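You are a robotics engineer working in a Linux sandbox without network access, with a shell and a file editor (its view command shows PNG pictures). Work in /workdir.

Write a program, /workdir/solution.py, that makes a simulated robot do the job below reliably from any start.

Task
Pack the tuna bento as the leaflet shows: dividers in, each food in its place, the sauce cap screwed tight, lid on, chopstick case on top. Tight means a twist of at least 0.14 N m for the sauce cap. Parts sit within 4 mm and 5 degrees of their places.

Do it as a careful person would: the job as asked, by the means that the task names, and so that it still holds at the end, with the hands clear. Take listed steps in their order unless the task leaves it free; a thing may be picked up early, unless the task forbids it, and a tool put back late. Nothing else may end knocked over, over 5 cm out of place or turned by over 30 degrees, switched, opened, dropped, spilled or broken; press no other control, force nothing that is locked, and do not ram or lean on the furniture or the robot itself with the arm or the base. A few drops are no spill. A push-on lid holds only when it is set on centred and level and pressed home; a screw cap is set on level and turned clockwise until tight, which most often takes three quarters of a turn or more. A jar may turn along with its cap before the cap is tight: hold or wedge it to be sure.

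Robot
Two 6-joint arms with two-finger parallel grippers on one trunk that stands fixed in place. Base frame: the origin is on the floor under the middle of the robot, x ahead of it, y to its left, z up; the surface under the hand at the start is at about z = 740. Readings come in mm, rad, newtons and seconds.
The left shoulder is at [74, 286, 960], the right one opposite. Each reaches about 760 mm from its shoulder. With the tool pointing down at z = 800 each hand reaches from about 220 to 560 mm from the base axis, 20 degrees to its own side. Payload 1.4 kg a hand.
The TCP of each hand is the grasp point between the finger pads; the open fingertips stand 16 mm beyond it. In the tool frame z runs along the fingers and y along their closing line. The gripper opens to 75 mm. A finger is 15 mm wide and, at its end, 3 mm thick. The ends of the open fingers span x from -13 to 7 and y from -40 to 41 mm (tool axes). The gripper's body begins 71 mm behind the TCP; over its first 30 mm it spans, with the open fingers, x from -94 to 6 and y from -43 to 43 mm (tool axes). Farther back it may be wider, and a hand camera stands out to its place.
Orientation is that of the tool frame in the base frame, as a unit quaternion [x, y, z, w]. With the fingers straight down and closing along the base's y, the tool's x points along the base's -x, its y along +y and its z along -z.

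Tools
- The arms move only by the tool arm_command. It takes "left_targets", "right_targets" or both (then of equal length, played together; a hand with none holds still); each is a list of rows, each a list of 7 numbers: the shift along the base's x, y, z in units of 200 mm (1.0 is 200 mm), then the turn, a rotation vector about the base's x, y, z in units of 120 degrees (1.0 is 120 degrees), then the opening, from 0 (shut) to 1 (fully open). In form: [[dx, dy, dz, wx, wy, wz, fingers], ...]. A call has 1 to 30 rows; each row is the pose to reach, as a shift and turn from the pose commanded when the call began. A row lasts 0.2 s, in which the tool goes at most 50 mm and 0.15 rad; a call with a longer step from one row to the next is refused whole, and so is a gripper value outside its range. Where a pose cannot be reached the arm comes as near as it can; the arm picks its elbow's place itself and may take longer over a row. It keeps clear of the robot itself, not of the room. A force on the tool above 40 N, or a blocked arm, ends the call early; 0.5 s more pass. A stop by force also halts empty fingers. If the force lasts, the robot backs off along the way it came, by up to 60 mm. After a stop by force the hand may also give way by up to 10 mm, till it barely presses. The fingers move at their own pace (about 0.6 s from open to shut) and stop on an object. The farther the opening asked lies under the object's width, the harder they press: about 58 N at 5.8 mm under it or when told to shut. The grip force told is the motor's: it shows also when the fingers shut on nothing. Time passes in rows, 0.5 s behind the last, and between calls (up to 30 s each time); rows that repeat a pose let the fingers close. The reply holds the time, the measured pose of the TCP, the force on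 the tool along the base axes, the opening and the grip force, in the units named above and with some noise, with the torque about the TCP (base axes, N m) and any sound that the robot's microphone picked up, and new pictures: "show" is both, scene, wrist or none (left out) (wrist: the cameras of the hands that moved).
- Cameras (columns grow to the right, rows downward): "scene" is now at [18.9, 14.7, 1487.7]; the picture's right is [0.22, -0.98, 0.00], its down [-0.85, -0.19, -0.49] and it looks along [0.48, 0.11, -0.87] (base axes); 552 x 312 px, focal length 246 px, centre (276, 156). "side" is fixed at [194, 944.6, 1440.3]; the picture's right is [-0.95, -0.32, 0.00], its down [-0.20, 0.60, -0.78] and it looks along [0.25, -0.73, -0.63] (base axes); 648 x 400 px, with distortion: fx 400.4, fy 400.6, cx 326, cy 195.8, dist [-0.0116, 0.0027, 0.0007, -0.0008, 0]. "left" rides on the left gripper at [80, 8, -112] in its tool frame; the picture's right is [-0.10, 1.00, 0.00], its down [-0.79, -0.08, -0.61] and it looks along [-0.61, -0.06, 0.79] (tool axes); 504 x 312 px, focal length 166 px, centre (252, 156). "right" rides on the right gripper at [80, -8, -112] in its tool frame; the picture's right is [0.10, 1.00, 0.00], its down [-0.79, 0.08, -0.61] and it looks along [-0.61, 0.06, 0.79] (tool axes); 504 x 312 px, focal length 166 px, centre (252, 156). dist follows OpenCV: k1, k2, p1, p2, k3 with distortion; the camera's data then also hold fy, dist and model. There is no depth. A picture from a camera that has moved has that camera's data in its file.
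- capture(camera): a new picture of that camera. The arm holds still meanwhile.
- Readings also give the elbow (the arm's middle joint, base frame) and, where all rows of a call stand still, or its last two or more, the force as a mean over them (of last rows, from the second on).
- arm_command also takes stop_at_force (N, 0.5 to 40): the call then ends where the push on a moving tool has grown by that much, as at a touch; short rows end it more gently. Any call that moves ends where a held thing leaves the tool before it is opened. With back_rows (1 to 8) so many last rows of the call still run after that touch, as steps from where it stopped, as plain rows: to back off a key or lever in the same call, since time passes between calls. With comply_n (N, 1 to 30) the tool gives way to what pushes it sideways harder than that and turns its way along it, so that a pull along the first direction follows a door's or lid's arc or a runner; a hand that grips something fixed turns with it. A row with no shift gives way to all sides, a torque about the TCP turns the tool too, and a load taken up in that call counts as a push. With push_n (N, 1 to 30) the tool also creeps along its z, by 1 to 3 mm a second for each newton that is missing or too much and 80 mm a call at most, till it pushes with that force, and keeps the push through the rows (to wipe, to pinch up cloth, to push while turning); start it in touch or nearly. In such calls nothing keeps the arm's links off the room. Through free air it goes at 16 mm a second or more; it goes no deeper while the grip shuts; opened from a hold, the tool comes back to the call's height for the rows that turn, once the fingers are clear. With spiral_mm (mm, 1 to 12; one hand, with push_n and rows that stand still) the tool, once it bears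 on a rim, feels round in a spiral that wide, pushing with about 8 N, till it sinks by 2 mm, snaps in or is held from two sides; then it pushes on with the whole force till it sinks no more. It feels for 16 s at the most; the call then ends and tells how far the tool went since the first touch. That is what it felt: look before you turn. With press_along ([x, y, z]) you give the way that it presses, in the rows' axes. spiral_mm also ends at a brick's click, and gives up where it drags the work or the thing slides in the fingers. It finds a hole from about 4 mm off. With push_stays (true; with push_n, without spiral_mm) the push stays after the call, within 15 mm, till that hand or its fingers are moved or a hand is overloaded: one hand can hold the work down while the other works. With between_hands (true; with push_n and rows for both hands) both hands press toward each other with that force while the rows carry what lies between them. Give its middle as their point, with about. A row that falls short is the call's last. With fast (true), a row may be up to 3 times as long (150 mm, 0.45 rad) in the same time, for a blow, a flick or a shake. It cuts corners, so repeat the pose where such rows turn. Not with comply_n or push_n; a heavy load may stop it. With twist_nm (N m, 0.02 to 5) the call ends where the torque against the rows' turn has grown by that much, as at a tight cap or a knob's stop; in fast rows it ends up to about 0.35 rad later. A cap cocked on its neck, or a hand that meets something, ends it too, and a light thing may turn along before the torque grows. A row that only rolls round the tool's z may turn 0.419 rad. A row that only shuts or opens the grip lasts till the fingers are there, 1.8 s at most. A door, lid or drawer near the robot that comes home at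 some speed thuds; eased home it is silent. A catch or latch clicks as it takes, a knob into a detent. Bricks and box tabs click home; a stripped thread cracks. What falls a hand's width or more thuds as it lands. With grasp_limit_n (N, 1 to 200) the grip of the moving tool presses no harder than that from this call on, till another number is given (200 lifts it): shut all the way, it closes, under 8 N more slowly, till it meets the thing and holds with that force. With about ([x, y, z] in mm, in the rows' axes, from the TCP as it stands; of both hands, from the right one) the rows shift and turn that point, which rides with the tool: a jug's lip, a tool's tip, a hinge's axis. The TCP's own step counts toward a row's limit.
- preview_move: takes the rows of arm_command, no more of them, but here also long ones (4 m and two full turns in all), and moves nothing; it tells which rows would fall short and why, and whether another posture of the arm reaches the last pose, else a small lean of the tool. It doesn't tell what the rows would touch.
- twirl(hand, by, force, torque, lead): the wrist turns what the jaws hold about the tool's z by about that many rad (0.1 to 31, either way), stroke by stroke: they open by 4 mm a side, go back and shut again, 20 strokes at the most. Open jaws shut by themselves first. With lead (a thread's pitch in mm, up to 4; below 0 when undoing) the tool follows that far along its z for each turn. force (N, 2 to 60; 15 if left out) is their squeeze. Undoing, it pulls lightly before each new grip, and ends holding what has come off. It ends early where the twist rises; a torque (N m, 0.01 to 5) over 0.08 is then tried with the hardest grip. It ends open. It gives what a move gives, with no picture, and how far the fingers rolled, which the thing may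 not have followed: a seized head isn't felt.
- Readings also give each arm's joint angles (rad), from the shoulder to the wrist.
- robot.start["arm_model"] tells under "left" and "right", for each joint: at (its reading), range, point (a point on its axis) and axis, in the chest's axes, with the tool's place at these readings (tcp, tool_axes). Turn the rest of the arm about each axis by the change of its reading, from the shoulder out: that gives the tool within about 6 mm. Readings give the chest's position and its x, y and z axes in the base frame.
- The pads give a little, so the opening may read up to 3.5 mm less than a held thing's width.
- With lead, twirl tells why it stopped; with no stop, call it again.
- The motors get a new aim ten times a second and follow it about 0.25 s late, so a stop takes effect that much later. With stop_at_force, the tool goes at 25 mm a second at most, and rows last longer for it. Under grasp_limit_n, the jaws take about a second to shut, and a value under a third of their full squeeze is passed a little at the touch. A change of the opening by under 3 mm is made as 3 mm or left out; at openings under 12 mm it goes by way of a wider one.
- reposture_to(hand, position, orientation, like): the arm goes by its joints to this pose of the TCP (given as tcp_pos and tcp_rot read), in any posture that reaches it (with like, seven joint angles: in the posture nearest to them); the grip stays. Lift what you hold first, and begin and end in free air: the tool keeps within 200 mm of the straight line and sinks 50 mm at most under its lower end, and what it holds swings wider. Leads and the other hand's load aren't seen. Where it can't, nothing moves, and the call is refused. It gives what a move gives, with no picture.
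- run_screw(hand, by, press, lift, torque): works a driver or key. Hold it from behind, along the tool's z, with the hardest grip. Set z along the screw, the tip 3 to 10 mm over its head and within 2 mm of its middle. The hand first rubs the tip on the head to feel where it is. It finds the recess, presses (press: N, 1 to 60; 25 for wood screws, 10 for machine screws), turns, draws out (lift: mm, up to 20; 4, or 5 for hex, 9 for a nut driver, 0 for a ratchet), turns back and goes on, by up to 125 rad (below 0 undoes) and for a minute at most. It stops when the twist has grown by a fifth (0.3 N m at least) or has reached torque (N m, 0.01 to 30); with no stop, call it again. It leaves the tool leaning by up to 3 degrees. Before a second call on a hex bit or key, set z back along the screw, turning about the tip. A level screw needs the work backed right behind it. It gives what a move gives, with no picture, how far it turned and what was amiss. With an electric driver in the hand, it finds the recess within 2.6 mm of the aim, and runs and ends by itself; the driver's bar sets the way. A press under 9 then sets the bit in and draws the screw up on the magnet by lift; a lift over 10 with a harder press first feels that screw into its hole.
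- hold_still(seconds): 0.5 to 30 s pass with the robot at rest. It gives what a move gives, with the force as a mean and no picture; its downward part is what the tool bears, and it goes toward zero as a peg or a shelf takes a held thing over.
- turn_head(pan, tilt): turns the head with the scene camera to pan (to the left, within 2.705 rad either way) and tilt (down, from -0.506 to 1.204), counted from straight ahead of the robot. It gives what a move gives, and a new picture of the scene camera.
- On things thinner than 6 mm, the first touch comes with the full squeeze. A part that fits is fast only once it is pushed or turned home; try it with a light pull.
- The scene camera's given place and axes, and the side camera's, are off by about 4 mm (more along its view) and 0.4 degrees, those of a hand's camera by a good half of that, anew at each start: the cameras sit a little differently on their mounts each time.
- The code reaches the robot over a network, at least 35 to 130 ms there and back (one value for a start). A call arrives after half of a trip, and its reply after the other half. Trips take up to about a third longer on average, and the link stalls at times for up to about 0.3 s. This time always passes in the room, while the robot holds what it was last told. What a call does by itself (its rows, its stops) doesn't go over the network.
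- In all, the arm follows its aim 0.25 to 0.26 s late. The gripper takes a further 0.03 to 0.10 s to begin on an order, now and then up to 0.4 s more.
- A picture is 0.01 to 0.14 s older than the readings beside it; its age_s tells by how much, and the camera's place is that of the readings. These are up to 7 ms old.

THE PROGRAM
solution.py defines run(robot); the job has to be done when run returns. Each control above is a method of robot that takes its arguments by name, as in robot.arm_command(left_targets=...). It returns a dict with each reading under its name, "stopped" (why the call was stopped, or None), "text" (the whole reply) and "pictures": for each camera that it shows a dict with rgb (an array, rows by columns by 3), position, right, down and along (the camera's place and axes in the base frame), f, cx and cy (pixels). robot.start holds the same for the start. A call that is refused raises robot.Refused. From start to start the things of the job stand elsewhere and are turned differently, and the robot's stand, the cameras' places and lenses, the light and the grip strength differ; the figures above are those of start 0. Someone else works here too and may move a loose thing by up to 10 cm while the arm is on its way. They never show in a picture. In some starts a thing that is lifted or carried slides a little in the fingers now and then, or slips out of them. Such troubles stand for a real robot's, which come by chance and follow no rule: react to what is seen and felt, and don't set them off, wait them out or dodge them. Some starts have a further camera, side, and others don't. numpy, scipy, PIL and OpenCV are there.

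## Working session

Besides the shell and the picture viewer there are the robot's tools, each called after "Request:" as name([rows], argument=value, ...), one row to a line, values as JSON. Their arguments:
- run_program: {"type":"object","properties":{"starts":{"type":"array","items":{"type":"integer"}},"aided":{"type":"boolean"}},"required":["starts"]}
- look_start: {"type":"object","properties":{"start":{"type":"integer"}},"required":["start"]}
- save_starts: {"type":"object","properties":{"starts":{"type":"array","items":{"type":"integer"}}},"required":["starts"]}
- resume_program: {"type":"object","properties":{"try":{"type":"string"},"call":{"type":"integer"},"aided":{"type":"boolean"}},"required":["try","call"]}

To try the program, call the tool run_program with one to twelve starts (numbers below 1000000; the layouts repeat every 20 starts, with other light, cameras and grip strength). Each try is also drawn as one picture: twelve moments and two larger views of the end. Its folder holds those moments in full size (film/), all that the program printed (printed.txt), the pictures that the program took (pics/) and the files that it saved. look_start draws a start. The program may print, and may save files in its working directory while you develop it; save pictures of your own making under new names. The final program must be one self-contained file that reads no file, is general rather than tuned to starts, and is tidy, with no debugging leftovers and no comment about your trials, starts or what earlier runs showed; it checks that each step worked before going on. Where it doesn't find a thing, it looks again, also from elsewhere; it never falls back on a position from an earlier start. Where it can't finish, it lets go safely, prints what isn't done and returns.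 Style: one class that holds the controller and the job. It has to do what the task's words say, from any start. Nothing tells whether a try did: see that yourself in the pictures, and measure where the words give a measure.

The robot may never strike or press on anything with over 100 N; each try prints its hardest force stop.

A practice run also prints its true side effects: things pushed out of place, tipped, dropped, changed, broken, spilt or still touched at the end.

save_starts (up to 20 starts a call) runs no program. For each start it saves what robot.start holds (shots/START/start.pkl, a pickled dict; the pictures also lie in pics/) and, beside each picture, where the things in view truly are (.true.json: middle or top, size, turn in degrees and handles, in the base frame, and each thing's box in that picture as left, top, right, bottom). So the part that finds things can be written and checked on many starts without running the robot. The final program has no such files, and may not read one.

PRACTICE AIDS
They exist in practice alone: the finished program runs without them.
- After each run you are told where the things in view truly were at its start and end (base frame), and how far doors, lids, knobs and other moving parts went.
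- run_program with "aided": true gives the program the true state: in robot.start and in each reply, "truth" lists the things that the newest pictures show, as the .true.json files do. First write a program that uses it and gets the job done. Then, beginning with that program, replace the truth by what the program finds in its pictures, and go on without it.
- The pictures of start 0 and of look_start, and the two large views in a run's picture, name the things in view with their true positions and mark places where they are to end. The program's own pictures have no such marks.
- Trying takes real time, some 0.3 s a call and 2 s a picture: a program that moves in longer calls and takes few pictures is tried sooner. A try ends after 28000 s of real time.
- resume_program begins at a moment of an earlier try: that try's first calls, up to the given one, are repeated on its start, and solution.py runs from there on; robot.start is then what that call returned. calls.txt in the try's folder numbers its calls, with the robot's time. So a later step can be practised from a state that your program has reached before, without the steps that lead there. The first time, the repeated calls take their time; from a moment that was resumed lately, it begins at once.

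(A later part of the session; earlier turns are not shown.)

```bash
cd /workdir && cat src/40_job.py | tail -n +331; cat harness.py | head -150; cat exp/j1.py
```

```text
                self.fingers('right', 50)
                self.approach('left', turned(-0.8))
                if not self.hold_pot():
                    break
        return False

    # ------------------------------------------------------------ getting things within reach

    def stand(self, thing):
        """Moves a small thing to the board near the left hand: upright if that can be done, else half way there or
        as it lies.  Returns whether a hand could take it."""
        upward = lambda: resting_frame(thing.shape, self.where(thing))[:3, 2]
        aims = [(np.eye(3)[2], False, 0)] + [(np.eye(3)[0], False, 0)] * bool(upward()[2] < -0.5)
        best, bound = None, 22
        for up, rough, extra in aims + [(upward(), True, 1 if upward()[2] > 0.5 else 6)]:
            goals = self.stands(thing, up)
            for hand in SIDE if bound > 4 or not rough else ():
                way = self.plan(hand, thing, goals, rough, bound - extra)
                if way is not None:
                    best, bound = (way, up), way.cost + extra
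        if best is not None:
            way, up = best
            unsure = thing.kind == 'tuna' and abs(upward()[2]) < 0.5
            self.pick(thing, way)
            ways = [self.plan(way.hand, thing, self.stands(thing, each)) for each in (up, upward())]
            self.set_down(way.hand, (ways[0] or ways[1] or way).goal)
            if unsure:
                thing.doubtful = thing.tumbled = True
        return best is not None

    def stage(self, thing):
        """Brings a small thing within easy reach, or else a neighbour that is in the hand's way."""
        apart = lambda other: norm((self.where(other) - self.where(thing))[:3, 3])
        loose = [other for other in self.known([thing]) if other.shape.small and not other.seated and apart(other) < 80]
        if not any(self.stand(each) for each in [thing] + sorted(loose, key=apart)):
            thing.doubtful = thing.holder not in SIDE
            raise RuntimeError(f'no hand can take the {thing.kind}')

    def unload(self, hand):
        """Puts down what the hand holds at a free spot, or else where it was taken."""
        thing = self.held(hand)
        if thing is None or thing.shape.small and self.stand(thing):
            return
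        way = None
        if not (thing.shape.small or thing is self.box):
            poses, costs = self.sidings(thing, [])
            way = self.plan(hand, thing, either_way(poses, costs))
        self.set_down(hand, thing.origin if way is None else way.goal)

    def shove(self, thing, poses, costs):
        """Carries a large thing to one of these poses."""
        goals = either_way(poses, costs)
        way = self.plan('left', thing, goals, True)
        if way is None:
            thing.doubtful = thing.holder not in SIDE
            raise RuntimeError(f'the {thing.kind} cannot be moved')
        self.pick(thing, way)
        self.set_down('left', (self.plan('left', thing, goals) or way).goal)

    def place_box(self):
        """One step towards having the box where the left hand reaches all of it; True once it is there."""
        self.unload('left')
        self.clear_doubts([self.box, self.lid, self.case])
        poses = self.flat_poses(self.box, np.arange(-150, 360, 15))
        poses = np.r_[[self.where(self.box)], poses[norm(poses[:, :2, 3] - [60, 300], axis=1) < 490]]
        points, movable = self.footprint(self.box, poses), [self.lid, self.case]
        room = distances(points, self.solids([self.box] + movable, floor=False)).min(1)
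        in_way = np.array([distances(points, [(self.where(thing), thing.shape.half, 0)]).min(1) < 10 for thing in movable])
        costs = self.box_costs(poses) + (self.beyond_board(points).max(1) + 5).clip(0) / 12
        costs[0], in_way[:, 0] = costs[0] - 1.2, False
        costs[1:] += (np.where(room > 22, (35 - room).clip(0) / 15, np.inf) + [1.0, 0.6] @ in_way)[1:]
        options = []
        for k in np.argsort(costs)[:25]:
            if all(costs[k] < option[0] for option in options):
                extra, taken = self.clearing(poses[k], [thing for thing, hit in zip(movable, in_way[:, k]) if hit])
                options.append((costs[k] + 0.4 * extra, k, taken))
        _, best, taken = min(options, key=lambda option: option[0])
        if len(taken) > 1:
            thing, _ = taken.pop(1)
            self.shove(thing, *self.sidings(thing, taken))
        elif best:
            good = (costs < costs[best] + 0.5) & ~in_way.any(0) & (np.arange(len(poses)) > 0)
            self.shove(self.box, poses[good], 3 * (costs[good] - costs[best]))
        self.box_cost = self.box_costs(poses[best][None])[0]
        return not best

    def drag_box(self):
        """Slides the box with its contents back into easier reach, if there is a free way."""
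        box, start = self.box, self.where(self.box)
        x, y, yaw = grid(np.arange(-120, 121, 15), np.arange(-120, 121, 15), np.arange(-4, 5) * 0.2)
        on_way = lambda share, k: shift(share * x[k], share * y[k]) @ start @ turn(2, share * yaw[k])
        poses, solids = on_way(1, slice(None)), self.solids([box], floor=False)
        costs = self.box_costs(poses) + (self.beyond_board(self.footprint(box, poses)).max(1) + 5).clip(0) / 12
        costs += 0.004 * np.hypot(x, y) + 0.5 * abs(yaw)
        now = self.box_costs(start[None])[0]
        some = np.flatnonzero(costs < now - 0.5)
        needed = min(distances(self.footprint(box, start), solids).min() - 1, 12)
        for share in (1, 0.75, 0.5, 0.25):
            some = some[distances(self.footprint(box, on_way(share, some)), solids).min(1) > needed]
        way = self.plan('left', box, lambda grip: (poses[some], 3 * costs[some]), True) if len(some) else None
        if way is not None:
            self.take(box, way)
            self.slide('left', self.over('left', way.goal, None, 1), 30)
            self.leave('left', way.goal)
        self.box_cost = self.box_costs(self.where(box)[None])[0]

    def face_fan(self):
        """Turns the box's frame so that its front is the wall with the gold fan."""
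        x, z = grid(np.r_[-12:13:4, -60:-39:4, 40:61:4], np.arange(-2, 11, 3))
        towards = np.sign((inv(self.box.pose) @ [60, 300, 0, 1])[1])
        points = carry(self.box.pose, np.c_[x, np.full(len(x), 88.5 * towards), z])
        tools, shows = self.outlooks('left', points, (810, 930), 30000)
        eyes = (tools @ CAMERA_MOUNT['left'])[:, :3, 3]
        rays = eyes - points.mean(0)
        worth = shows.all(1) * towards * (rays @ self.box.pose[:3, 1]) / norm(rays, axis=1)**2
        for k in np.argsort(-worth)[:min(60, (worth > 0).sum())]:
            clear = self.clearance(tools[k], self.bulk('left', 75)) > 20
            if clear and not hidden(eyes[k], points, self.blocks(without=[self.box])).any():
                self.reach('left', tools[k], 75)
                view = self.look('left', [self.box])
                pixels = project(view, carry(inv(self.camera(view)), points))
                if look_up(view, pixels)[1].mean() > 0.9:
                    gold = cv2.remap(view.colour, *pixels.T[:, None].astype(np.float32), cv2.INTER_LINEAR)[0, :, 1]
                    fan = np.median(gold[abs(x) < 20]) - np.median(gold[abs(x) > 20]) > 25
                    self.front = turn(2, np.pi * (fan == (towards > 0)))
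                    return True
        return False

    # ------------------------------------------------------------ the job

    def clear_doubts(self, needed):
        """Finds the needed things, and then whatever else the hands might run into unawares."""
        for thing in needed:
            self.locate(thing)
        for thing in self.things:
            if not thing.ignored:
                with suppress(RuntimeError):
                    self.locate(thing)

    def fetch(self, thing):
        """Takes the thing with the left hand, fit for its place; or else brings it nearer and returns None."""
        for hand in SIDE:
            if self.held(hand) is not thing:
                self.unload(hand)
        self.clear_doubts([self.box, thing])
        strayed = self.box.shape.lined and self.box_costs(self.where(self.box)[None])[0] > self.box_cost + 1.5
        if strayed and (thing.shape.small or thing.holder != 'left'):
            self.unload('left')
            return self.drag_box()
        bound = (2.5 if thing is self.lid else 5) + 3 * max(thing.tries - thing.shape.small, 0)
        way = self.plan('left', thing, self.seats(thing), not thing.shape.small, bound)
        thing.tries += way is None
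        if way is not None and not thing.ambiguous:
            self.pick(thing, way)
            thing.tries = 0
            return inv(self.where(self.box)) @ (self.plan('left', thing, self.seats(thing)) or way).goal
        if thing.shape.small:
            self.stage(thing)
        elif thing.holder == 'left' or thing not in self.dividers:
            self.shove(thing, *self.sidings(thing, []))
        return None

    def fill(self):
        """One step for the first of the things packed so far that isn't in its place; True once they all are."""
        self.clear_doubts([self.box] + self.packed)
        thing = next((thing for thing in self.packed if not self.sits(thing)), None)
        if thing in self.dividers and self.box.kind == 'divided box':
            self.square_up(thing)
            return False
        loose = thing and thing.holder == 'box' and not thing.ambiguous and (thing.shape.small or thing is self.case)
        if loose and (self.misfit(thing) < [7, 4, 10]).all():
            self.unload('left')
            self.inspect([thing])
        goal = self.fetch(thing) if thing and not self.sits(thing) else None
        if goal is not None:
            fit = {'long divider': self.slot_in, 'short divider': self.slot_in, 'lid': self.press_on, 'case': self.lay_on}
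            fit.get(thing.kind, self.lay_in)(thing, goal)
        return all(map(self.sits, self.packed))

    def attempt(self, name, step, *arguments):
        """Repeats a step until it reports success, backing off after each setback."""
        for _ in range(20):
            try:
                if step(*arguments):
                    return
            except RuntimeError as setback:
                print(f'{name}: {setback}')
                self.back_off()
        raise RuntimeError(f'{name} did not succeed')

    def back_off(self):
        """Lifts the hands off the work.  A large thing may have swung in the fingers, so it is lifted further."""
        for hand in SIDE:
            thing = self.held(hand)
            large = thing is not None and not thing.shape.small
            if self.tool(hand)[2, 3] < BOARD_Z + 85 + 30 * large:
                with suppress(RuntimeError):
                    self.withdraw(hand, HOVER + 35 * large)
                if large:
                    self.cov[np.ix_(thing.rows, thing.rows)] += 16 * self.arms[hand].sliding

    def pack(self, kind):
        """Puts all things of a kind in their places, the nearest first."""
        for x, y, yaw in PLACES[kind]:
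            free = [thing for thing in self.things if thing.kind == kind and thing.place is None]
            thing = max(free, key=lambda thing: -1e3 if thing.pose is None else self.where(thing)[1, 3] - self.where(thing)[0, 3])
            z = LID_Z if thing is self.lid else self.box_level() - BOARD_Z - 27.5 + thing.shape.half[2]
            thing.place = self.front @ shift(x, y, z) @ turn(2, yaw * DEG)
            self.packed.append(thing)
            self.attempt(f'placing the {kind}', self.fill)

    def check_over(self):
        self.inspect([thing for thing in self.packed if thing.shape.small and self.sits(thing)])
        return self.fill()

    def steps(self):
        """The leaflet's steps, each with what it achieves."""
        def packing(*kinds):
            return lambda: [self.pack(kind) for kind in kinds]

        return [('finding the things', self.survey),
                ('setting the box ready', lambda: self.attempt('moving the box', self.place_box)),
                ('fitting the dividers', packing('long divider', 'short divider')),
                ('finding the front of the box', lambda: self.attempt('looking for the fan', self.face_fan)),
                ('filling the back row', packing('tuna', 'omelette', 'rice ball')),
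                ('filling the front row', packing('ginger cup', 'bean cup', 'roll', 'pot')),
                ('screwing the cap tight', lambda: self.attempt('sealing the pot', self.seal_pot)),
                ('checking the filling', lambda: self.attempt('checking the filling', self.check_over)),
                ('pressing the lid on', packing('lid')),
                ('laying the chopstick case on top', packing('case'))]

    def clear_hands(self):
        """Puts down whatever is held and takes both hands away from the work."""
        for hand in SIDE:
            with suppress(RuntimeError, self.robot.Refused):
                self.unload(hand)
            with suppress(RuntimeError, self.robot.Refused):
                self.back_off()
                self.travel(hand, PARKED[hand], 75)

    def work(self):
        steps = self.steps()
        try:
            while steps:
                steps[0][1]()
                steps.pop(0)
            print('The bento is packed.')
        except Exception as trouble:
            print(f'Giving up: {trouble}. Not done: ' + '; '.join(name for name, _ in steps) + '.')
        self.clear_hands()

# ======== dev harness
import sys, pickle, time, traceback
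np.set_printoptions(precision=1, suppress=True, linewidth=170)
NAME={'closed box':'box','bento box':'box','seared tuna slice':'tuna','omelette slice':'omelette','cucumber roll':'roll','bento lid':'lid'}
U=np.array([1,1,1,1/DEG,1/DEG,1/DEG])
def tpose(t): return shift(*t['centre'])@turn(2,t['yaw']*DEG)
class Tap:
    def __init__(s,robot): s._r=robot; s.start=robot.start; s.Refused=robot.Refused; s.n=0; s.t=robot.start.get('t',0); s.last=dict(robot.start); s.f=open('calls.pkl','wb'); s.packer=None; MOCK or pickle.dump((0,'start',{},{k:v for k,v in robot.start.items() if k not in('pictures',)}),s.f)
    def __getattr__(s,name):
        def call(**kw):
            s.n+=1
            try: r=getattr(s._r,name)(**kw)
            except s.Refused as e: print(f'[{s.n}] REFUSED',name,str(e)[:200]); raise
            s.last.update({k:v for k,v in r.items() if k!='pictures'}); s.t=r.get('t',s.t); s.pics=r.get('pictures')
            odd={k:v for k,v in r.items() if 'out of reach' in k or 'sound' in k or 'hear' in k or (k=='stopped' and v)}
            if 'push_n' in kw: odd=r['text'].split('chest')[-1][-400:]
            if odd: print(f'[{s.n}] t={s.t}',name,str(odd)[:400])
            pickle.dump((s.n,name,kw,{k:v for k,v in r.items() if k not in('pictures','truth')}),s.f); s.f.flush()
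            return r
        return call
class Dev(BentoPacker):
    def __init__(s,robot):
        s.obs=open('obs.pkl','wb'); s.quiet=False; s.t0=time.time(); super().__init__(Tap(robot))
    def say(s,*a): print(f'[{s.robot.n}] t={s.robot.t:.0f}',*a)
    def truth(s,kind): return [t for t in s.robot.last.get('truth',[]) if NAME.get(t['name'],t['name'])==kind]
    def of(s,kind): return [t for t in s.things if t.kind==kind]
    def from_truth(s):
        for kind in set(KINDS):
            for th,t in zip(s.of(kind),sorted(s.truth(kind),key=lambda t:-t['centre'][0])):
                P=tpose(t); flat=t['tilt']==0; s.assume(th,P,s.spread(th,P,4,.6 if flat else 3,.005 if flat else .03 if t['tilt']<5 else .3,.03))
        s.set_room(shift(*s.of('long divider')[0].pose[:3,3]))
    def view_of(s,camera,picture):
        v=super().view_of(camera,picture); v.n=s.robot.n; v.camera=camera; v.width=s.arms[camera].width if camera in s.arms else 0; v.gains=np.median(s.gains.get(camera,[np.ones(3)])[-9:],0); return v
    def observe(s,view,thing,*a,**k):
        rows=np.r_[:78,thing.rows]; M0,J=s.expect(view,thing); cov=J@s.cov[np.ix_(rows,rows)]@J.T; blocks=s.blocks(s.camera(view),[thing])
        ok=super().observe(view,thing,*a,**k); M1,_=s.expect(view,thing)
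        pickle.dump(dict(n=view.n,hand=view.hand,width=view.width,gains=view.gains,kind=thing.kind,held=thing.holder,stats=s.stats[:2],M0=M0,M1=M1,cov=cov,ok=ok,blocks=blocks,cam=s.camera(view)),s.obs); s.obs.flush()
        if not(s.quiet and ok): s.say(' see',thing.kind,thing.holder or '',untwist(inv(M0)@M1)*U if ok else 'FAILED %.2f %.2f'%s.stats[:2])
        return ok
    def layout(s):
        T=pickle.load(open('/workdir/tmp/truths.pkl','rb')); box=lambda L:np.array([t['centre'] for t in L if t['name']=='bento box'][0])
        return min(range(20),key=lambda n:norm(box(T[n])-box(s.robot.start['truth'])))
    def force(s,hand='left'): return np.array(s.robot.last.get(hand+'_mean force',s.robot.last[hand+'_ft_force']))
    def save(s,name):
        pickle.dump({k:v for k,v in vars(s).items() if k not in('robot','obs','t0')},open(name+'.state','wb')); s.say('state saved',name); open(name+'.stamp','w').write(repr((s.robot.t,list(s.robot.last['left_tcp_pos']))))
    def load(s,path):
        d=pickle.load(open(path,'rb')); new=s.things; vars(s).update(d)
        for a in s.arms.values(): vars(a).setdefault('gaps',[]); vars(a).setdefault('squeeze',0)
        for t,n in zip(s.things,new): v={**vars(n),**vars(t)}; vars(t).clear(); vars(t).update(v); t.shape=SHAPES[t.kind]
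    def hold_pot(s):
        s.fingers('right',0,grasp_limit_n=30); s.say(' HOLD POT',s.arms['right'].width); return super().hold_pot()
    def drag_box(s): s.say('DRAG',s.where(s.box)[:3,3],s.box_cost,s.box_costs(s.where(s.box)[None])); super().drag_box(); s.say(' dragged',s.where(s.box)[:3,3],s.box_cost)
    def take(s,th,way):
        if th.holder!=way.hand:
            g=way.grip; T=s.where(th)@g.pose; a=untwist(inv(g.pose)@g.held)[3:]/DEG
            s.say('PICK',th.kind,way.hand,s.where(th)[:3,3],'tilt %.0f tool tilt %.0f askew %.0f open %.0f/%.0f cost %.1f/%.1f'%(tilt_of(s.where(th))/DEG,tilt_of(T@FLIP)/DEG,norm(a),g.opening,g.width,g.cost,way.cost),'->',way.goal[:3,3],'yaw %.0f tilt %.0f'%(yaw_of(way.goal)/DEG,tilt_of(way.goal)/DEG))
        return super().take(th,way)
    def true_off(s,th):
        T=s.truth(th.kind); B=s.truth('box')
        if not T or not B or th.place is None: return ''
        B=tpose(B[0]); B=B@turn(2,np.pi*(B[:3,0]@s.where(s.box)[:3,0]<0)); t=min(T,key=lambda t:norm(t['centre']-(B@th.place)[:3,3])); d=inv(th.place)@inv(B)@tpose(t)
        return 'true %s yaw %.0f tilt %.0f'%(d[:3,3].round(0),wrap(yaw_of(d),np.pi)/DEG*bool(th.shape.period),t['tilt'])
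    def inspect(s,things):
        for th in things:
            super().inspect([th]); d=inv(th.place)@th.pose
            s.say('SITS' if s.sits(th) else 'OFF',th.kind,d[:3,3],'yaw %.1f tilt %.1f'%(wrap(yaw_of(d),np.pi)/DEG*bool(th.shape.period),tilt_of(d)/DEG),'doubt'*bool(th.doubtful),s.true_off(th))
    def grasp(s,h,th,g):
        m=s.miss(h,s.where(th)@g.pose)*U
        try: super().grasp(h,th,g)
        finally: s.say(' grasp miss',m,'width',s.arms[h].width,'force',s.robot.last.get(h+'_grip_force'))
    def release(s,h,goal,holder,sw):
        th=s.held(h)
        if holder: s.say(' release',untwist(inv(s.frame(holder)@goal)@s.where(th))*U,'width',s.arms[h].width,s.true_off(th))
        return super().release(h,goal,holder,sw)
    def gauge(s,b,g,w): s.say(' GAUGE',b.kind,'%.1f'%(s.arms[b.holder].width+.25*s.arms[b.holder].squeeze),g.width,[t['tilt'] for t in sorted(s.truth(b.kind),key=lambda t:norm(t['centre']-s.where(b)[:3,3]))[:1]]); super().gauge(b,g,w)
    def offsets(s,th,goal):
        h=super().offsets(th,goal); s.say(' height %.1f'%h[:,2].max(),untwist(inv(s.where(s.box)@goal)@s.where(th))*U,s.force()); return h
    def back_off(s):
        s.setbacks=getattr(s,'setbacks',0)+1; s.say('setback',s.setbacks)
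        if s.setbacks>LIMIT: raise KeyError('too many setbacks')
        super().back_off()
    def table_views(s,count):
        s.sweeps=getattr(s,'sweeps',0)+1; s.say('table views')
        if s.sweeps>LIMIT+1: raise KeyError('too many sweeps')
        return super().table_views(count)
    def look_for(s,th,p,r):
        s.merits=[]; n=s.robot.n; ok=super().look_for(th,p,r); s.say(' look for',th.kind,p,r,'from',n,'%.2f'%ok,'' if th.pose is None else 'tilt %.0f'%(tilt_of(s.where(th))/DEG)); return ok
    def sees_pot(s,goal):
        ok=super().sees_pot(goal); s.say(' SEES POT',ok,s.pot.pose[:3,3],'%.2f %.2f'%s.stats[:2]); return ok
    def turn_down(s,arc):
        th=s.held('left'); rel=lambda:(inv(s.where(s.box))@s.where(th))[:3,3]-arc[0,:3,3]; old=s.approach; out=[rel()]
        def approach(*a): old(*a); out.append(rel()); out.append('F%.0f'%s.force()[2])
        s.approach=approach
        try: super().turn_down(arc)
        finally: del s.approach; s.say(' TURN',th.kind,len(arc),*out)
    def noted(s,thing,each,found):
        if not s.quiet: s.say(' noted',thing.kind,each.pose[:3,3],'tilt %.0f share %.2f outline %.2f merit %.0f'%(tilt_of(each.pose)/DEG,each.share,each.outline,each.merit))
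    def error(s,th):
        T=[t for t in s.robot.last.get('truth',[]) if NAME.get(t['name'],t['name'])==th.kind] or [t for t in s.robot.start.get('truth',[]) if NAME.get(t['name'],t['name'])==th.kind]
        if th.pose is None: return th.kind+' MISSING'
        if not T: return ''
        P=s.where(th); t=min(T,key=lambda t:norm(t['centre']-P[:3,3])); d=P[:3,3]-t['centre']; tl=tilt_of(P)/DEG; dy=abs(wrap(yaw_of(P)-t['yaw']*DEG,np.pi))/DEG*bool(th.shape.period)
        return f"{th.kind} off {norm(d[:2]):.0f} dz {d[2]:.0f} tilt {tl:.0f}/{t['tilt']:.0f} yaw {dy:.0f}" if norm(d[:2])>20 or abs(tl-t['tilt'])>8 or(dy>8 and tl<45) else ''
MOCK=False; LIMIT=5
def phases(s):
    def pack(*kinds): return lambda:[s.pack(k) for k in kinds]
    return dict(survey=s.survey,box=lambda:s.attempt('box',s.place_box),dividers=pack('long divider','short divider'),fan=lambda:s.attempt('fan',s.face_fan),
        tuna=pack('tuna'),omelette=pack('omelette'),rice=pack('rice ball'),cups=pack('ginger cup','bean cup'),rolls=pack('roll'),pot=pack('pot'),
        cap=lambda:s.attempt('cap',s.seal_pot),check=lambda:s.attempt('check',s.check_over),lid=pack('lid'),case=pack('case'))
def go(s,*names):
    for name in names or phases(s):
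        s.say('=====',name); s.setbacks=s.sweeps=0; phases(s)[name](); s.save(name); s.done=name
def resume(s):
    import glob
    for f in sorted(glob.glob('/workdir/runs/*/*.stamp'))[::-1]:
        t,p=eval(open(f).read())
        if s.robot.start['t']>0 and abs(t-s.robot.start['t'])<.35 and norm(np.subtract(p,s.robot.start['left_tcp_pos']))<2:
            s.load(f[:-5]+'state'); s.quiet=True; s.say('loaded',f); N=list(phases(s)); name=f.split('/')[-1][:-6]
            return N[N.index(name)+1:] if name in N else N
    return list(phases(s))
def run(robot):
    import contextlib
    s=Dev(robot); s.done=''; err=''
    with open('log.txt','w',buffering=1) as f, contextlib.redirect_stdout(sys.stdout if MOCK else f):
        try: experiment(s)
        except Exception: print(traceback.format_exc()); err=traceback.format_exc().splitlines()[-1]
    s.say('done',s.done,err,'real',round(time.time()-s.t0),'cpu',round(time.process_time()))
def experiment(s):
    s.quiet=True; go(s,*resume(s))
```

```bash
cd /workdir && ls runs | grep 043; for d in runs/043_*; do echo == $d; grep GRIP $d/log.txt | cut -c1-330; done | head -90
```

```text
043_start207
043_start227
043_start247
043_start267
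043_start287
043_start307
043_start327
043_start347
== runs/043_start207
GRIP 0 tuna 44.0 41.4/7(2.7) 41.4/7(1.2) | 42.2/4(2.6) 42.6/4(1.1) | 42.9/2(2.6) 42.9/3(1.2) | 42.6/4(2.6) 42.6/4(1.2) | 42.2/4(2.6) 42.2/5(1.1) | 42.9/3(2.6) 42.9/2(1.2) | 42.6/4(2.6) 42.6/3(1.2) | 42.2/4(2.6) 42.2/4(1.1) | 42.9/2(2.6) 42.9/4(1.2) | 42.6/4(2.6) 42.6/4(1.2)
GRIP 0 omelette 42.0 40.3/5(2.5) 40.3/5(1.2) | 40.7/3(2.6) 40.7/3(1.2) | 40.7/4(2.6) 40.7/4(1.2) | 41.0/2(2.5) 41.0/2(1.2) | 40.7/4(2.6) 40.7/3(1.2) | 40.3/4(2.6) 40.3/4(1.2) | 39.9/6(2.7) 39.9/7(1.2) | 40.7/4(2.6) 40.7/4(1.1) | 41.0/2(2.6) 41.0/2(1.2) | 40.7/3(2.6) 40.7/4(1.1)
GRIP 0 roll 32.0 27.4/4(2.7) 27.4/4(1.2) | 28.1/3(2.7) 28.1/3(1.2) | 28.1/3(2.5) 28.1/3(1.2) | 27.7/3(2.5) 28.1/3(1.2) | 27.7/3(2.5) 27.7/4(1.2) | 28.5/3(2.6) 28.5/3(1.2) | 28.1/3(2.7) 28.1/3(1.2) | 28.1/2(2.8) 28.1/3(1.2) | 27.7/3(2.5) 27.7/3(1.2) | 27.7/3(2.6) 27.7/3(1.2)
GRIP 0 rice ball 48.0 47.1/3(2.5) 47.1/3(1.2) | 46.7/4(2.5) 46.7/4(1.2) | 46.7/4(2.6) 46.7/4(1.2) | 46.4/4(2.5) 46.4/5(1.2) | 47.1/3(2.7) 47.1/3(1.1) | 45.2/12(3.0) 46.0/7(1.2) | 46.7/3(2.6) 46.7/4(1.2) | 46.7/5(2.6) 46.7/5(1.2) | 46.4/5(2.6) 46.4/5(1.2) | 47.1/4(2.5) 47.1/3(1.2)
GRIP 0 tuna 44.0 41.4/7(2.7) 41.4/7(1.2) | 42.9/2(2.6) 42.9/2(1.1) | 41.8/6(2.4) 41.8/6(1.1) | 42.6/4(2.8) 42.6/4(1.2) | 42.9/2(2.7) 42.9/3(1.1) | 42.6/4(2.6) 42.6/4(1.2) | 42.2/5(2.6) 42.2/4(1.2) | 42.9/3(2.5) 42.9/2(1.2) | 40.3/18(2.4) 39.1/7(1.7) | 38.0/8(2.7) 39.1/7(1.2)
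GRIP 0 omelette 42.0 39.5/7(2.8) 39.5/8(1.1) | 40.3/4(2.6) 40.3/4(1.2) | 41.0/3(2.6) 41.0/3(1.2) | 39.5/7(2.6) 39.5/8(1.2) | 40.3/4(2.5) 40.3/4(1.2) | 41.0/2(2.6) 41.0/3(1.1) | 40.7/3(2.6) 40.7/4(1.2) | 41.0/2(2.6) 41.0/2(1.1) | 40.7/4(2.6) 40.7/4(1.2) | 41.0/2(2.6) 41.0/3(1.2)
== runs/043_start227
GRIP 1 tuna 44.0 42.6/4(2.6) 42.6/3(1.3) | 42.2/4(2.5) 42.2/4(1.2) | 42.9/3(2.6) 42.9/2(1.3) | 42.4/4(2.6) 42.4/4(1.3) | 42.9/3(2.7) 42.9/2(1.2) | 42.6/3(2.4) 42.6/4(1.3) | 42.9/3(2.7) 42.9/2(1.2) | 42.6/3(2.5) 42.6/4(1.2) | 42.2/4(2.4) 42.2/4(1.3) | 42.7/3(2.7) 42.7/3(1.3)
GRIP 1 omelette 42.0 40.0/6(2.6) 40.0/6(1.3) | 39.7/7(2.4) 39.7/7(1.3) | 39.4/0(2.6) 39.4/0(2.1) | 37.3/0(2.6) 37.3/0(1.3) | 38.2/0(2.6) 38.2/0(1.3) | 37.3/0(2.9) 37.3/0(1.2) | 37.3/0(2.6) 37.3/0(1.3) | 37.3/0(2.7) 37.3/0(1.3) | 37.3/0(2.7) 37.3/0(1.3) | 38.4/0(2.5) 38.4/0(1.2)
GRIP 1 rice ball 48.0 46.9/2(2.9) 46.9/3(1.2) | 46.6/4(2.5) 46.6/4(1.2) | 47.0/2(2.5) 47.0/2(1.2) | 46.6/4(2.7) 46.6/3(1.2) | 46.4/5(2.4) 46.4/5(1.3) | 46.9/3(2.6) 46.9/3(1.3) | 46.6/4(2.7) 46.6/3(1.2) | 47.0/3(2.6) 47.0/2(1.3) | 46.6/3(2.4) 46.6/3(1.3) | 46.4/4(2.5) 46.4/4(1.2)
GRIP 1 tuna 44.0 42.9/3(2.8) 42.9/2(1.3) | 42.6/4(2.5) 42.6/4(1.2) | 42.9/2(2.7) 42.9/2(1.2) | 42.6/3(2.4) 42.6/3(1.3) | 42.2/4(2.4) 42.2/4(1.3) | 41.8/6(2.5) 41.8/6(1.2) | 42.6/3(2.5) 42.6/4(1.2) | 42.9/2(2.6) 42.9/2(1.3) | 41.4/7(2.4) 41.4/6(1.3) | 42.2/4(2.5) 42.2/4(1.2)
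GRIP 1 omelette 42.0 40.2/4(2.4) 40.2/5(1.3) | 39.7/7(2.8) 39.7/7(1.3) | 40.3/4(2.5) 40.3/4(1.2) | 41.0/2(2.6) 41.0/3(1.3) | 40.5/4(2.5) 40.5/4(1.3) | 41.0/3(2.7) 41.0/2(1.2) | 40.5/4(2.5) 40.5/4(1.2) | 40.3/4(2.4) 40.3/5(1.3) | 40.8/3(2.7) 40.8/3(1.2) | 40.5/4(2.4) 40.5/4(1.3)
== runs/043_start247
GRIP 2 tuna 44.0 42.6/4(2.6) 42.6/4(1.3) 42.6/4(1.2) | 42.6/5(2.4) 42.6/5(1.2) 42.6/5(1.3) | 42.3/5(2.4) 42.3/5(1.3) 42.3/5(1.2) | 43.1/3(2.7) 43.1/3(1.2) 43.1/3(1.2) | 42.6/4(2.4) 42.6/4(1.2) 42.6/4(1.3) | 42.6/4(2.4) 42.6/4(1.3) 42.6/4(1.2) | 43.1/3(2.6) 43.1/2(1.2) 43.1/3(1.3) | 42.6/4(2.7) 42.6/4(1.2) 42.6/4(1.2) | 41.7/8(2.
GRIP 2 omelette 42.0 40.6/5(2.4) 40.6/5(1.2) 40.6/5(1.3) | 40.6/5(2.5) 40.6/5(1.3) 40.6/6(1.2) | 40.6/6(2.5) 40.6/5(1.2) 40.6/5(1.2) | 41.2/3(2.7) 40.9/3(1.2) 40.9/3(1.2) | 40.9/4(2.6) 40.9/4(1.3) 40.9/4(1.2) | 40.6/5(2.4) 40.6/5(1.3) 40.6/5(1.2) | 40.6/5(2.6) 40.6/6(1.3) 40.6/5(1.2) | 40.6/6(2.5) 40.6/5(1.2) 40.6/5(1.2) | 41.2/
GRIP 2 roll 32.0 26.9/5(2.5) 26.6/6(3.0) 26.6/6(1.2) | 27.4/4(2.2) 27.7/4(2.1) 27.7/3(1.2) | 26.6/5(2.3) 22.7/22(3.3) 23.5/7(1.3) | 29.4/0(2.4) 22.1/4(2.1) 23.5/7(1.2) | 27.4/1(2.6) 23.8/7(1.6) 23.8/7(1.3) | 29.7/0(2.4) 23.2/7(1.5) 23.2/7(1.2) | 27.4/1(2.7) 22.4/8(1.7) 23.0/7(1.2) | 30.0/0(2.4) 23.2/6(1.4) 23.2/6(1.3) | 27.4/1(2
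GRIP 2 rice ball 48.0 47.3/2(2.6) 47.3/2(1.3) 47.3/2(1.2) | 46.8/3(2.7) 46.8/3(1.2) 46.8/4(1.3) | 46.8/4(2.5) 46.8/4(1.3) 46.8/4(1.3) | 47.0/3(2.6) 47.0/3(1.2) 47.0/3(1.3) | 46.8/4(2.7) 46.8/4(1.2) 46.8/4(1.2) | 46.5/4(2.4) 46.5/4(1.3) 46.5/5(1.2) | 46.5/5(2.4) 46.5/5(1.3) 46.5/5(1.2) | 47.0/3(2.5) 47.0/3(1.2) 47.0/3(1.3) | 46.8
GRIP 2 tuna 44.0 43.1/2(2.6) 43.1/2(1.2) 43.1/2(1.3) | 42.8/3(2.6) 42.8/3(1.3) 42.8/4(1.2) | 42.6/5(2.5) 42.6/5(1.4) 42.6/4(1.3) | 42.6/4(2.5) 42.6/5(1.2) 42.6/5(1.2) | 42.3/5(2.4) 42.6/5(1.2) 42.6/5(1.3) | 42.0/7(2.4) 42.0/7(1.3) 42.0/8(1.2) | 42.6/4(2.5) 42.6/4(1.2) 42.6/4(1.2) | 42.6/5(2.4) 42.6/4(1.3) 42.6/5(1.2) | 42.6/5(2.
GRIP 2 omelette 42.0 40.3/6(2.8) 40.3/6(1.2) 40.3/6(1.3) | 40.9/3(2.7) 40.9/4(1.2) 40.9/4(1.2) | 41.2/3(2.4) 41.2/2(1.3) 41.2/2(1.2) | 40.9/4(2.7) 40.9/3(1.2) 40.9/3(1.2) | 36.1/37(2.4) 36.4/8(1.4) 36.4/7(1.3) | 38.6/0(2.6) 36.7/7(1.5) 36.7/7(1.2) | 39.8/0(2.5) 37.5/3(1.4) 37.5/4(1.2) | 38.6/0(2.4) 36.7/8(1.9) 36.7/8(1.3) | 39.5
== runs/043_start267
GRIP 3 tuna 44.0 42.0/6(1.5) 42.0/6(1.2) | 42.0/6(1.4) 42.0/6(1.2) | 42.0/6(1.3) 42.0/5(1.2) | 42.0/6(1.4) 42.0/6(1.2) | 42.0/5(1.4) 42.0/6(1.1) | 42.0/5(1.4) 42.0/6(1.2) | 42.0/6(1.4) 42.0/5(1.2) | 42.0/5(1.4) 42.0/5(1.2) | 42.0/6(1.3) 42.0/6(1.2) | 42.0/6(1.6) 42.0/5(1.2)
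GRIP 3 omelette 42.0 40.0/6(1.6) 40.0/6(1.1) | 40.2/6(1.5) 40.2/6(1.1) | 40.2/6(1.4) 40.2/6(1.2) | 40.2/5(1.4) 40.2/6(1.2) | 40.2/6(1.4) 40.2/6(1.2) | 40.2/5(1.4) 40.2/5(1.2) | 40.2/6(1.4) 40.2/6(1.2) | 40.2/6(1.4) 40.2/6(1.1) | 40.2/6(1.4) 40.2/6(1.2) | 40.2/5(1.3) 40.2/6(1.2)
GRIP 3 roll 32.0 29.5/1(1.4) 29.5/1(1.9) | 29.8/2(1.5) 29.8/1(1.1) | 28.0/3(1.0) 28.0/3(2.0) | 29.2/1(1.1) 29.2/1(1.9) | 29.5/1(1.2) 29.5/1(2.0) | 29.8/1(1.4) 29.8/1(1.2) | 28.5/2(1.0) 28.5/3(2.0) | 29.8/1(1.4) 29.8/2(1.2) | 29.0/0(1.1) 29.0/0(2.0) | 29.0/0(1.3) 29.0/0(1.2)
GRIP 3 rice ball 48.0 46.0/5(1.5) 46.0/6(1.2) | 45.5/8(1.2) 45.5/7(2.0) | 46.2/4(1.4) 46.2/4(1.2) | 46.0/4(1.8) 46.0/5(1.1) | 46.0/5(1.4) 46.0/5(1.2) | 46.0/5(1.4) 46.0/5(1.1) | 45.5/7(1.2) 45.5/7(1.9) | 46.2/4(1.4) 46.2/4(1.2) | 46.0/5(1.4) 46.0/4(1.1) | 46.0/5(1.4) 46.0/6(1.2)
GRIP 3 tuna 44.0 42.0/6(1.5) 42.0/6(1.1) | 42.0/5(1.4) 42.0/6(1.2) | 42.0/6(1.4) 42.0/5(1.2) | 42.0/6(1.4) 42.0/6(1.1) | 42.0/6(1.4) 42.0/5(1.2) | 42.0/5(1.4) 42.0/6(1.1) | 42.0/6(1.3) 42.0/5(1.2) | 42.0/6(1.4) 42.0/6(1.1) | 42.0/5(1.4) 42.0/6(1.2) | 42.0/6(1.7) 42.0/6(1.2)
GRIP 3 omelette 42.0 40.0/6(1.5) 40.0/6(1.2) | 40.2/6(1.5) 40.2/6(1.2) | 40.2/5(1.3) 40.2/5(1.2) | 40.2/6(1.4) 40.2/6(1.2) | 40.2/6(1.4) 40.2/6(1.4) | 40.2/6(1.4) 40.2/5(1.3) | 40.2/5(1.4) 40.2/6(1.2) | 40.2/6(1.4) 40.2/6(1.2) | 40.2/6(1.4) 40.2/5(1.2) | 40.2/6(1.5) 40.2/6(1.2)
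== runs/043_start287
GRIP 4 omelette 42.0 39.5/6(3.4) 39.8/6(1.2) | 40.6/4(2.7) 40.6/4(1.2) | 40.9/2(2.6) 40.9/2(1.3) | 40.6/3(2.7) 40.6/3(1.2) | 40.9/3(2.7) 40.9/2(1.2) | 40.6/4(2.6) 40.6/4(1.2) | 40.9/3(2.6) 40.9/2(1.3) | 40.6/4(2.7) 40.6/3(1.2) | 40.9/2(2.6) 40.9/2(1.2) | 40.6/4(2.6) 40.6/4(1.2)
GRIP 4 roll 32.0 29.1/2(2.8) 29.1/2(1.3) | 30.2/1(2.7) 30.2/2(1.2) | 30.5/2(2.7) 30.5/1(1.2) | 26.9/6(3.2) 24.9/7(1.7) | 26.9/2(2.8) 26.9/3(1.2) | 27.4/2(2.8) 27.4/2(1.3) | 27.7/2(2.9) 27.7/2(1.2) | 27.2/3(2.9) 27.2/3(1.3) | 27.4/2(2.9) 27.4/2(1.2) | 25.5/5(2.7) 25.5/5(1.2)
GRIP 4 rice ball 48.0 46.8/2(2.8) 46.8/3(1.3) | 46.5/3(2.6) 46.5/3(1.3) | 46.2/4(2.7) 46.2/4(1.2) | 47.3/1(2.5) 47.3/1(1.2) | 46.8/3(2.6) 46.8/2(1.3) | 46.5/4(2.6) 46.5/4(1.3) | 46.8/3(2.7) 46.8/3(1.2) | 47.3/2(2.7) 47.3/1(1.2) | 47.3/1(2.6) 47.3/1(1.2) | 46.8/2(2.6) 46.8/2(1.3)
GRIP 4 tuna 44.0 42.6/4(2.8) 42.6/4(1.2) | 42.3/5(2.7) 42.3/4(1.2) | 42.8/3(2.6) 42.8/3(1.2) | 42.6/4(2.6) 42.6/4(1.3) | 42.3/5(2.7) 42.3/5(1.2) | 42.8/3(2.6) 42.8/3(1.2) | 43.1/2(2.6) 43.1/2(1.3) | 43.4/2(2.7) 43.4/2(1.2) | 43.7/1(2.4) 43.7/1(1.2) | 42.3/5(2.6) 42.3/5(1.3)
GRIP 4 omelette 42.0 41.7/1(2.6) 41.7/1(1.3) | 40.6/4(2.7) 40.6/4(1.3) | 40.9/3(2.7) 40.9/3(1.2) | 40.6/4(2.6) 40.6/4(1.3) | 40.6/5(2.7) 40.6/5(1.2) | 40.3/4(2.7) 40.3/5(1.2) | 40.9/3(2.6) 40.9/3(1.2) | 40.6/4(2.6) 40.6/4(1.3) | 41.2/3(2.6) 41.2/3(1.3) | 40.9/4(2.6) 40.9/4(1.3)
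== runs/043_start307
GRIP 5 tuna 44.0 42.2/6(1.5) 42.2/6(1.2) 42.2/6(1.2) | 42.2/7(1.4) 42.2/6(1.3) 42.2/6(1.2) | 42.2/6(1.4) 42.2/6(1.2) 42.2/6(1.2) | 42.2/5(1.4) 42.2/6(1.2) 42.2/5(1.2) | 42.2/6(1.4) 42.2/5(1.2) 42.2/6(1.2) | 42.2/6(1.4) 42.2/6(1.2) 42.2/6(1.3) | 42.2/6(1.6) 42.2/5(1.2) 42.2/6(1.2) | 42.2/6(1.4) 42.2/6(1.2) 42.2/6(1.2) | 42.2/6(1.
GRIP 5 omelette 42.0 40.3/6(1.5) 40.3/6(1.2) 40.3/5(1.2) | 40.3/6(1.4) 40.3/6(1.2) 40.3/6(1.2) | 40.3/6(1.4) 40.3/5(1.2) 40.3/5(1.3) | 40.3/6(1.5) 40.3/6(1.2) 40.3/6(1.2) | 40.3/5(1.4) 40.3/6(1.2) 40.3/5(1.2) | 40.3/6(1.4) 40.3/5(1.2) 40.3/6(1.2) | 40.3/6(1.4) 40.3/6(1.2) 40.3/6(1.2) | 40.3/6(1.4) 40.3/5(1.2) 40.3/5(1.2) | 40.3/
GRIP 5 roll 32.0 29.6/1(1.5) 27.4/5(2.2) 27.4/5(1.2) | 29.6/2(1.1) 28.9/2(2.6) 28.9/2(1.2) | 28.1/3(1.2) 28.1/3(2.0) 28.1/3(1.2) | 29.6/1(1.2) 23.3/19(2.8) 23.7/8(1.2) | 29.6/0(1.4) 22.9/7(1.4) 22.9/8(1.2) | 29.2/0(1.4) 25.5/2(1.4) 25.5/2(1.2) | 29.6/0(1.3) 22.9/7(1.5) 22.9/7(1.2) | 29.2/0(1.6) 23.3/6(1.4) 23.7/6(1.2) | 29.6/0(1
GRIP 5 rice ball 48.0 45.1/10(1.8) 45.1/7(2.5) 45.1/7(1.4) | 45.9/4(1.4) 45.9/4(1.2) 45.9/4(1.2) | 45.1/7(1.2) 45.1/6(2.0) 45.1/6(1.2) | 45.9/4(1.4) 45.9/4(1.2) 45.9/4(1.2) | 45.1/6(1.1) 45.1/6(2.0) 45.1/6(1.2) | 45.9/4(1.4) 45.9/4(1.2) 45.9/3(1.2) | 45.1/6(1.2) 45.1/6(2.0) 45.1/6(1.2) | 45.9/3(1.4) 45.9/4(1.2) 45.9/4(1.2) | 45.
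GRIP 5 tuna 44.0 41.8/7(1.7) 41.8/7(1.2) 41.8/8(1.3) | 41.1/0(1.2) 38.1/6(2.0) 38.1/6(1.2) | 41.1/0(1.4) 38.1/6(1.5) 38.1/6(1.2) | 41.1/0(1.4) 38.1/6(1.4) 38.1/6(1.2) | 41.1/0(1.4) 38.5/6(1.4) 38.5/6(1.2) | 41.4/0(1.5) 38.5/6(1.4) 38.5/6(1.2) | 41.4/0(1.4) 38.5/6(1.6) 38.5/6(1.2) | 41.4/0(1.4) 38.5/5(1.4) 38.5/6(1.2) | 41.4/0(1.
GRIP 5 omelette 42.0 40.0/8(1.8) 40.0/8(1.2) 40.0/8(1.2) | 40.0/8(1.7) 40.0/8(1.2) 40.0/8(1.2) | 40.0/8(1.6) 40.0/8(1.2) 40.0/8(1.2) | 40.0/8(1.6) 40.0/7(1.2) 40.0/7(1.2) | 40.3/6(1.4) 40.3/6(1.3) 40.3/6(1.2) | 40.3/6(1.4) 40.3/6(1.2) 40.3/6(1.2) | 40.3/6(1.4) 40.3/6(1.2) 40.3/6(1.2) | 40.3/6(1.4) 40.3/6(1.2) 40.3/6(1.2) | 40.3/
== runs/043_start327
GRIP 6 tuna 44.0 44.9/0(2.3) 42.1/6(1.2) 42.1/6(1.2) 42.1/6(1.3) | 45.1/0(2.2) 42.8/4(1.2) 42.7/3(1.2) 42.7/4(1.2) | 44.7/0(2.3) 42.6/5(1.2) 42.6/3(1.2) 42.6/4(1.2) | 44.5/0(2.2) 42.4/5(1.2) 42.4/5(1.2) 42.4/4(1.3) | 45.4/0(2.2) 42.3/5(1.2) 42.3/5(1.2) 42.3/6(1.3) | 45.4/0(2.2) 42.3/6(1.2) 42.1/5(1.2) 42.1/5(1.2) | 45.2/0(2.2) 4
GRIP 6 omelette 42.0 42.1/0(2.3) 40.3/5(1.5) 40.3/6(2.1) 40.3/6(1.2) | 43.3/0(2.2) 40.3/6(1.3) 40.3/6(1.2) 40.3/6(1.2) | 41.4/1(2.4) 40.2/0(1.6) 37.0/4(1.3) 37.0/5(1.2) | 43.0/0(2.2) 39.1/0(1.2) 36.4/8(1.2) 36.4/8(1.2) | 43.4/0(2.2) 39.3/0(1.2) 36.5/6(1.2) 36.5/7(1.2) | 43.5/0(2.2) 40.5/0(1.2) 37.2/3(1.2) 37.2/4(1.2) | 41.2/0(2.
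GRIP 6 roll 32.0 31.4/0(2.3) 28.0/3(1.4) 28.0/3(1.2) 28.0/3(1.2) | 33.0/0(2.3) 29.3/1(1.2) 25.8/6(1.2) 25.8/6(2.0) | 32.8/0(2.2) 29.1/1(1.2) 25.9/5(1.5) 25.9/6(1.2) | 32.9/0(2.2) 29.1/2(1.2) 27.2/4(1.9) 27.2/4(2.0) | 34.0/0(2.1) 28.4/2(1.3) 26.9/2(0.9) 27.0/4(2.0) | 33.0/0(2.4) 29.3/1(1.2) 27.3/3(1.7) 27.2/3(1.2) | 33.2/0(2.2) 2
GRIP 6 rice ball 48.0 48.9/0(2.4) 46.6/5(1.2) 46.6/4(1.3) 46.6/4(1.2) | 48.6/0(2.2) 46.5/4(1.2) 46.5/5(1.2) 46.5/5(1.2) | 49.6/0(2.3) 46.3/5(1.2) 46.3/5(1.2) 46.3/5(1.2) | 49.4/0(2.2) 46.3/6(1.3) 46.3/6(1.2) 46.3/5(1.2) | 49.3/0(2.2) 46.2/6(1.2) 46.2/5(1.3) 46.2/6(1.2) | 49.1/0(2.2) 46.8/3(1.2) 46.8/3(1.2) 46.8/3(1.3) | 48.9/0(2
GRIP 6 tuna 44.0 44.2/1(2.1) 41.4/9(1.3) 41.7/7(1.2) 41.7/7(1.2) | 44.7/0(2.2) 41.9/6(1.5) 41.9/6(2.0) 41.9/6(1.2) | 44.9/0(2.2) 41.9/6(1.1) 41.9/6(2.0) 41.9/6(1.2) | 44.9/0(2.2) 42.0/6(1.2) 42.0/6(1.2) 42.0/6(1.3) | 44.9/0(2.2) 42.0/6(1.2) 42.0/6(1.2) 42.0/6(1.2) | 44.9/0(2.2) 42.6/4(1.2) 42.6/4(1.2) 42.6/3(1.2) | 44.7/0(2.2) 4
GRIP 6 omelette 42.0 41.6/1(2.3) 40.0/0(1.5) 36.7/4(1.9) 36.7/4(2.1) | 42.7/0(2.2) 38.6/0(1.2) 36.0/8(1.3) 36.0/7(1.2) | 43.0/0(2.3) 39.1/0(1.2) 36.3/7(1.2) 36.3/6(1.2) | 44.2/0(2.7) 38.2/0(1.2) 36.8/3(1.3) 36.8/3(1.2) | 42.8/0(2.2) 38.8/0(1.2) 36.1/7(1.3) 36.1/7(1.2) | 43.1/0(2.2) 39.1/0(1.2) 36.3/6(1.3) 36.3/6(1.2) | 43.3/0(2.
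== runs/043_start347
GRIP 7 tuna 44.0 39.0/0(2.7) 39.0/0(1.2) | 39.0/0(2.6) 39.0/0(1.2) | 39.0/0(2.6) 39.0/0(1.1) | 39.0/0(2.5) 39.0/0(1.2) | 39.0/0(2.6) 39.0/0(1.2) | 39.0/0(2.6) 39.0/0(1.1) | 39.0/0(2.5) 39.0/0(1.2) | 39.0/0(2.6) 39.0/0(1.2) | 39.0/0(2.6) 39.0/0(1.1) | 39.0/0(2.5) 39.0/0(1.2)
GRIP 7 omelette 42.0 40.0/7(3.3) 40.2/6(1.1) | 39.8/21(2.9) 40.2/7(1.1) | 40.0/8(2.8) 40.0/8(1.1) | 40.8/4(2.5) 40.8/5(1.2) | 40.6/5(2.6) 40.6/5(1.1) | 40.6/5(2.6) 40.6/5(1.1) | 41.1/2(2.5) 41.1/3(1.4) | 40.8/4(2.6) 40.8/4(1.1) | 40.6/5(2.5) 40.6/5(1.2) | 40.6/5(2.5) 40.6/5(1.2)
GRIP 7 roll 32.0 28.6/3(2.9) 28.6/2(1.1) | 26.9/6(3.1) 26.8/5(1.9) | 26.9/5(2.5) 27.0/5(1.9) | 27.0/5(2.5) 27.0/5(1.9) | 27.0/4(2.6) 27.0/5(1.9) | 27.0/5(2.5) 27.0/4(2.0) | 27.0/5(2.5) 27.2/5(1.9) | 27.2/4(2.5) 27.2/5(1.9) | 27.2/4(2.5) 27.2/4(1.9) | 27.2/5(2.7) 27.3/5(1.9)
GRIP 7 rice ball 48.0 47.1/4(2.7) 47.1/4(1.1) | 46.8/5(2.6) 46.8/5(1.1) | 47.3/3(2.5) 47.3/3(1.2) | 47.1/3(2.6) 47.1/4(1.2) | 46.8/4(2.5) 46.8/4(1.2) | 46.7/5(2.5) 46.7/5(1.2) | 46.5/5(2.6) 46.5/5(1.2) | 46.5/6(2.6) 46.5/5(1.1) | 46.5/5(2.6) 46.5/5(1.1) | 47.1/3(2.5) 47.1/4(1.2)
GRIP 7 tuna 44.0 42.0/7(2.5) 42.0/7(1.1) | 41.9/8(2.7) 42.0/7(1.7) | 42.6/4(2.6) 42.6/4(1.2) | 42.6/5(2.6) 42.6/5(1.1) | 42.5/4(2.6) 42.5/5(1.1) | 43.0/4(2.5) 43.0/3(1.2) | 42.6/4(2.6) 42.6/4(1.1) | 42.5/5(2.6) 42.6/5(1.1) | 42.5/5(2.5) 42.4/5(1.2) | 43.0/2(2.6) 43.0/3(1.2)
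GRIP 7 omelette 42.0 41.0/3(2.5) 41.0/4(1.1) | 39.0/19(2.4) 40.0/7(1.1) | 40.8/4(2.6) 40.8/4(1.1) | 40.6/5(2.5) 40.6/4(1.2) | 40.6/5(2.6) 40.6/5(1.2) | 41.0/3(2.6) 41.0/3(1.1) | 39.8/10(3.1) 40.0/7(1.2) | 40.8/3(2.6) 40.8/4(1.1) | 41.2/2(2.5) 41.2/2(1.2) | 41.0/4(2.6) 41.0/3(1.1)
```

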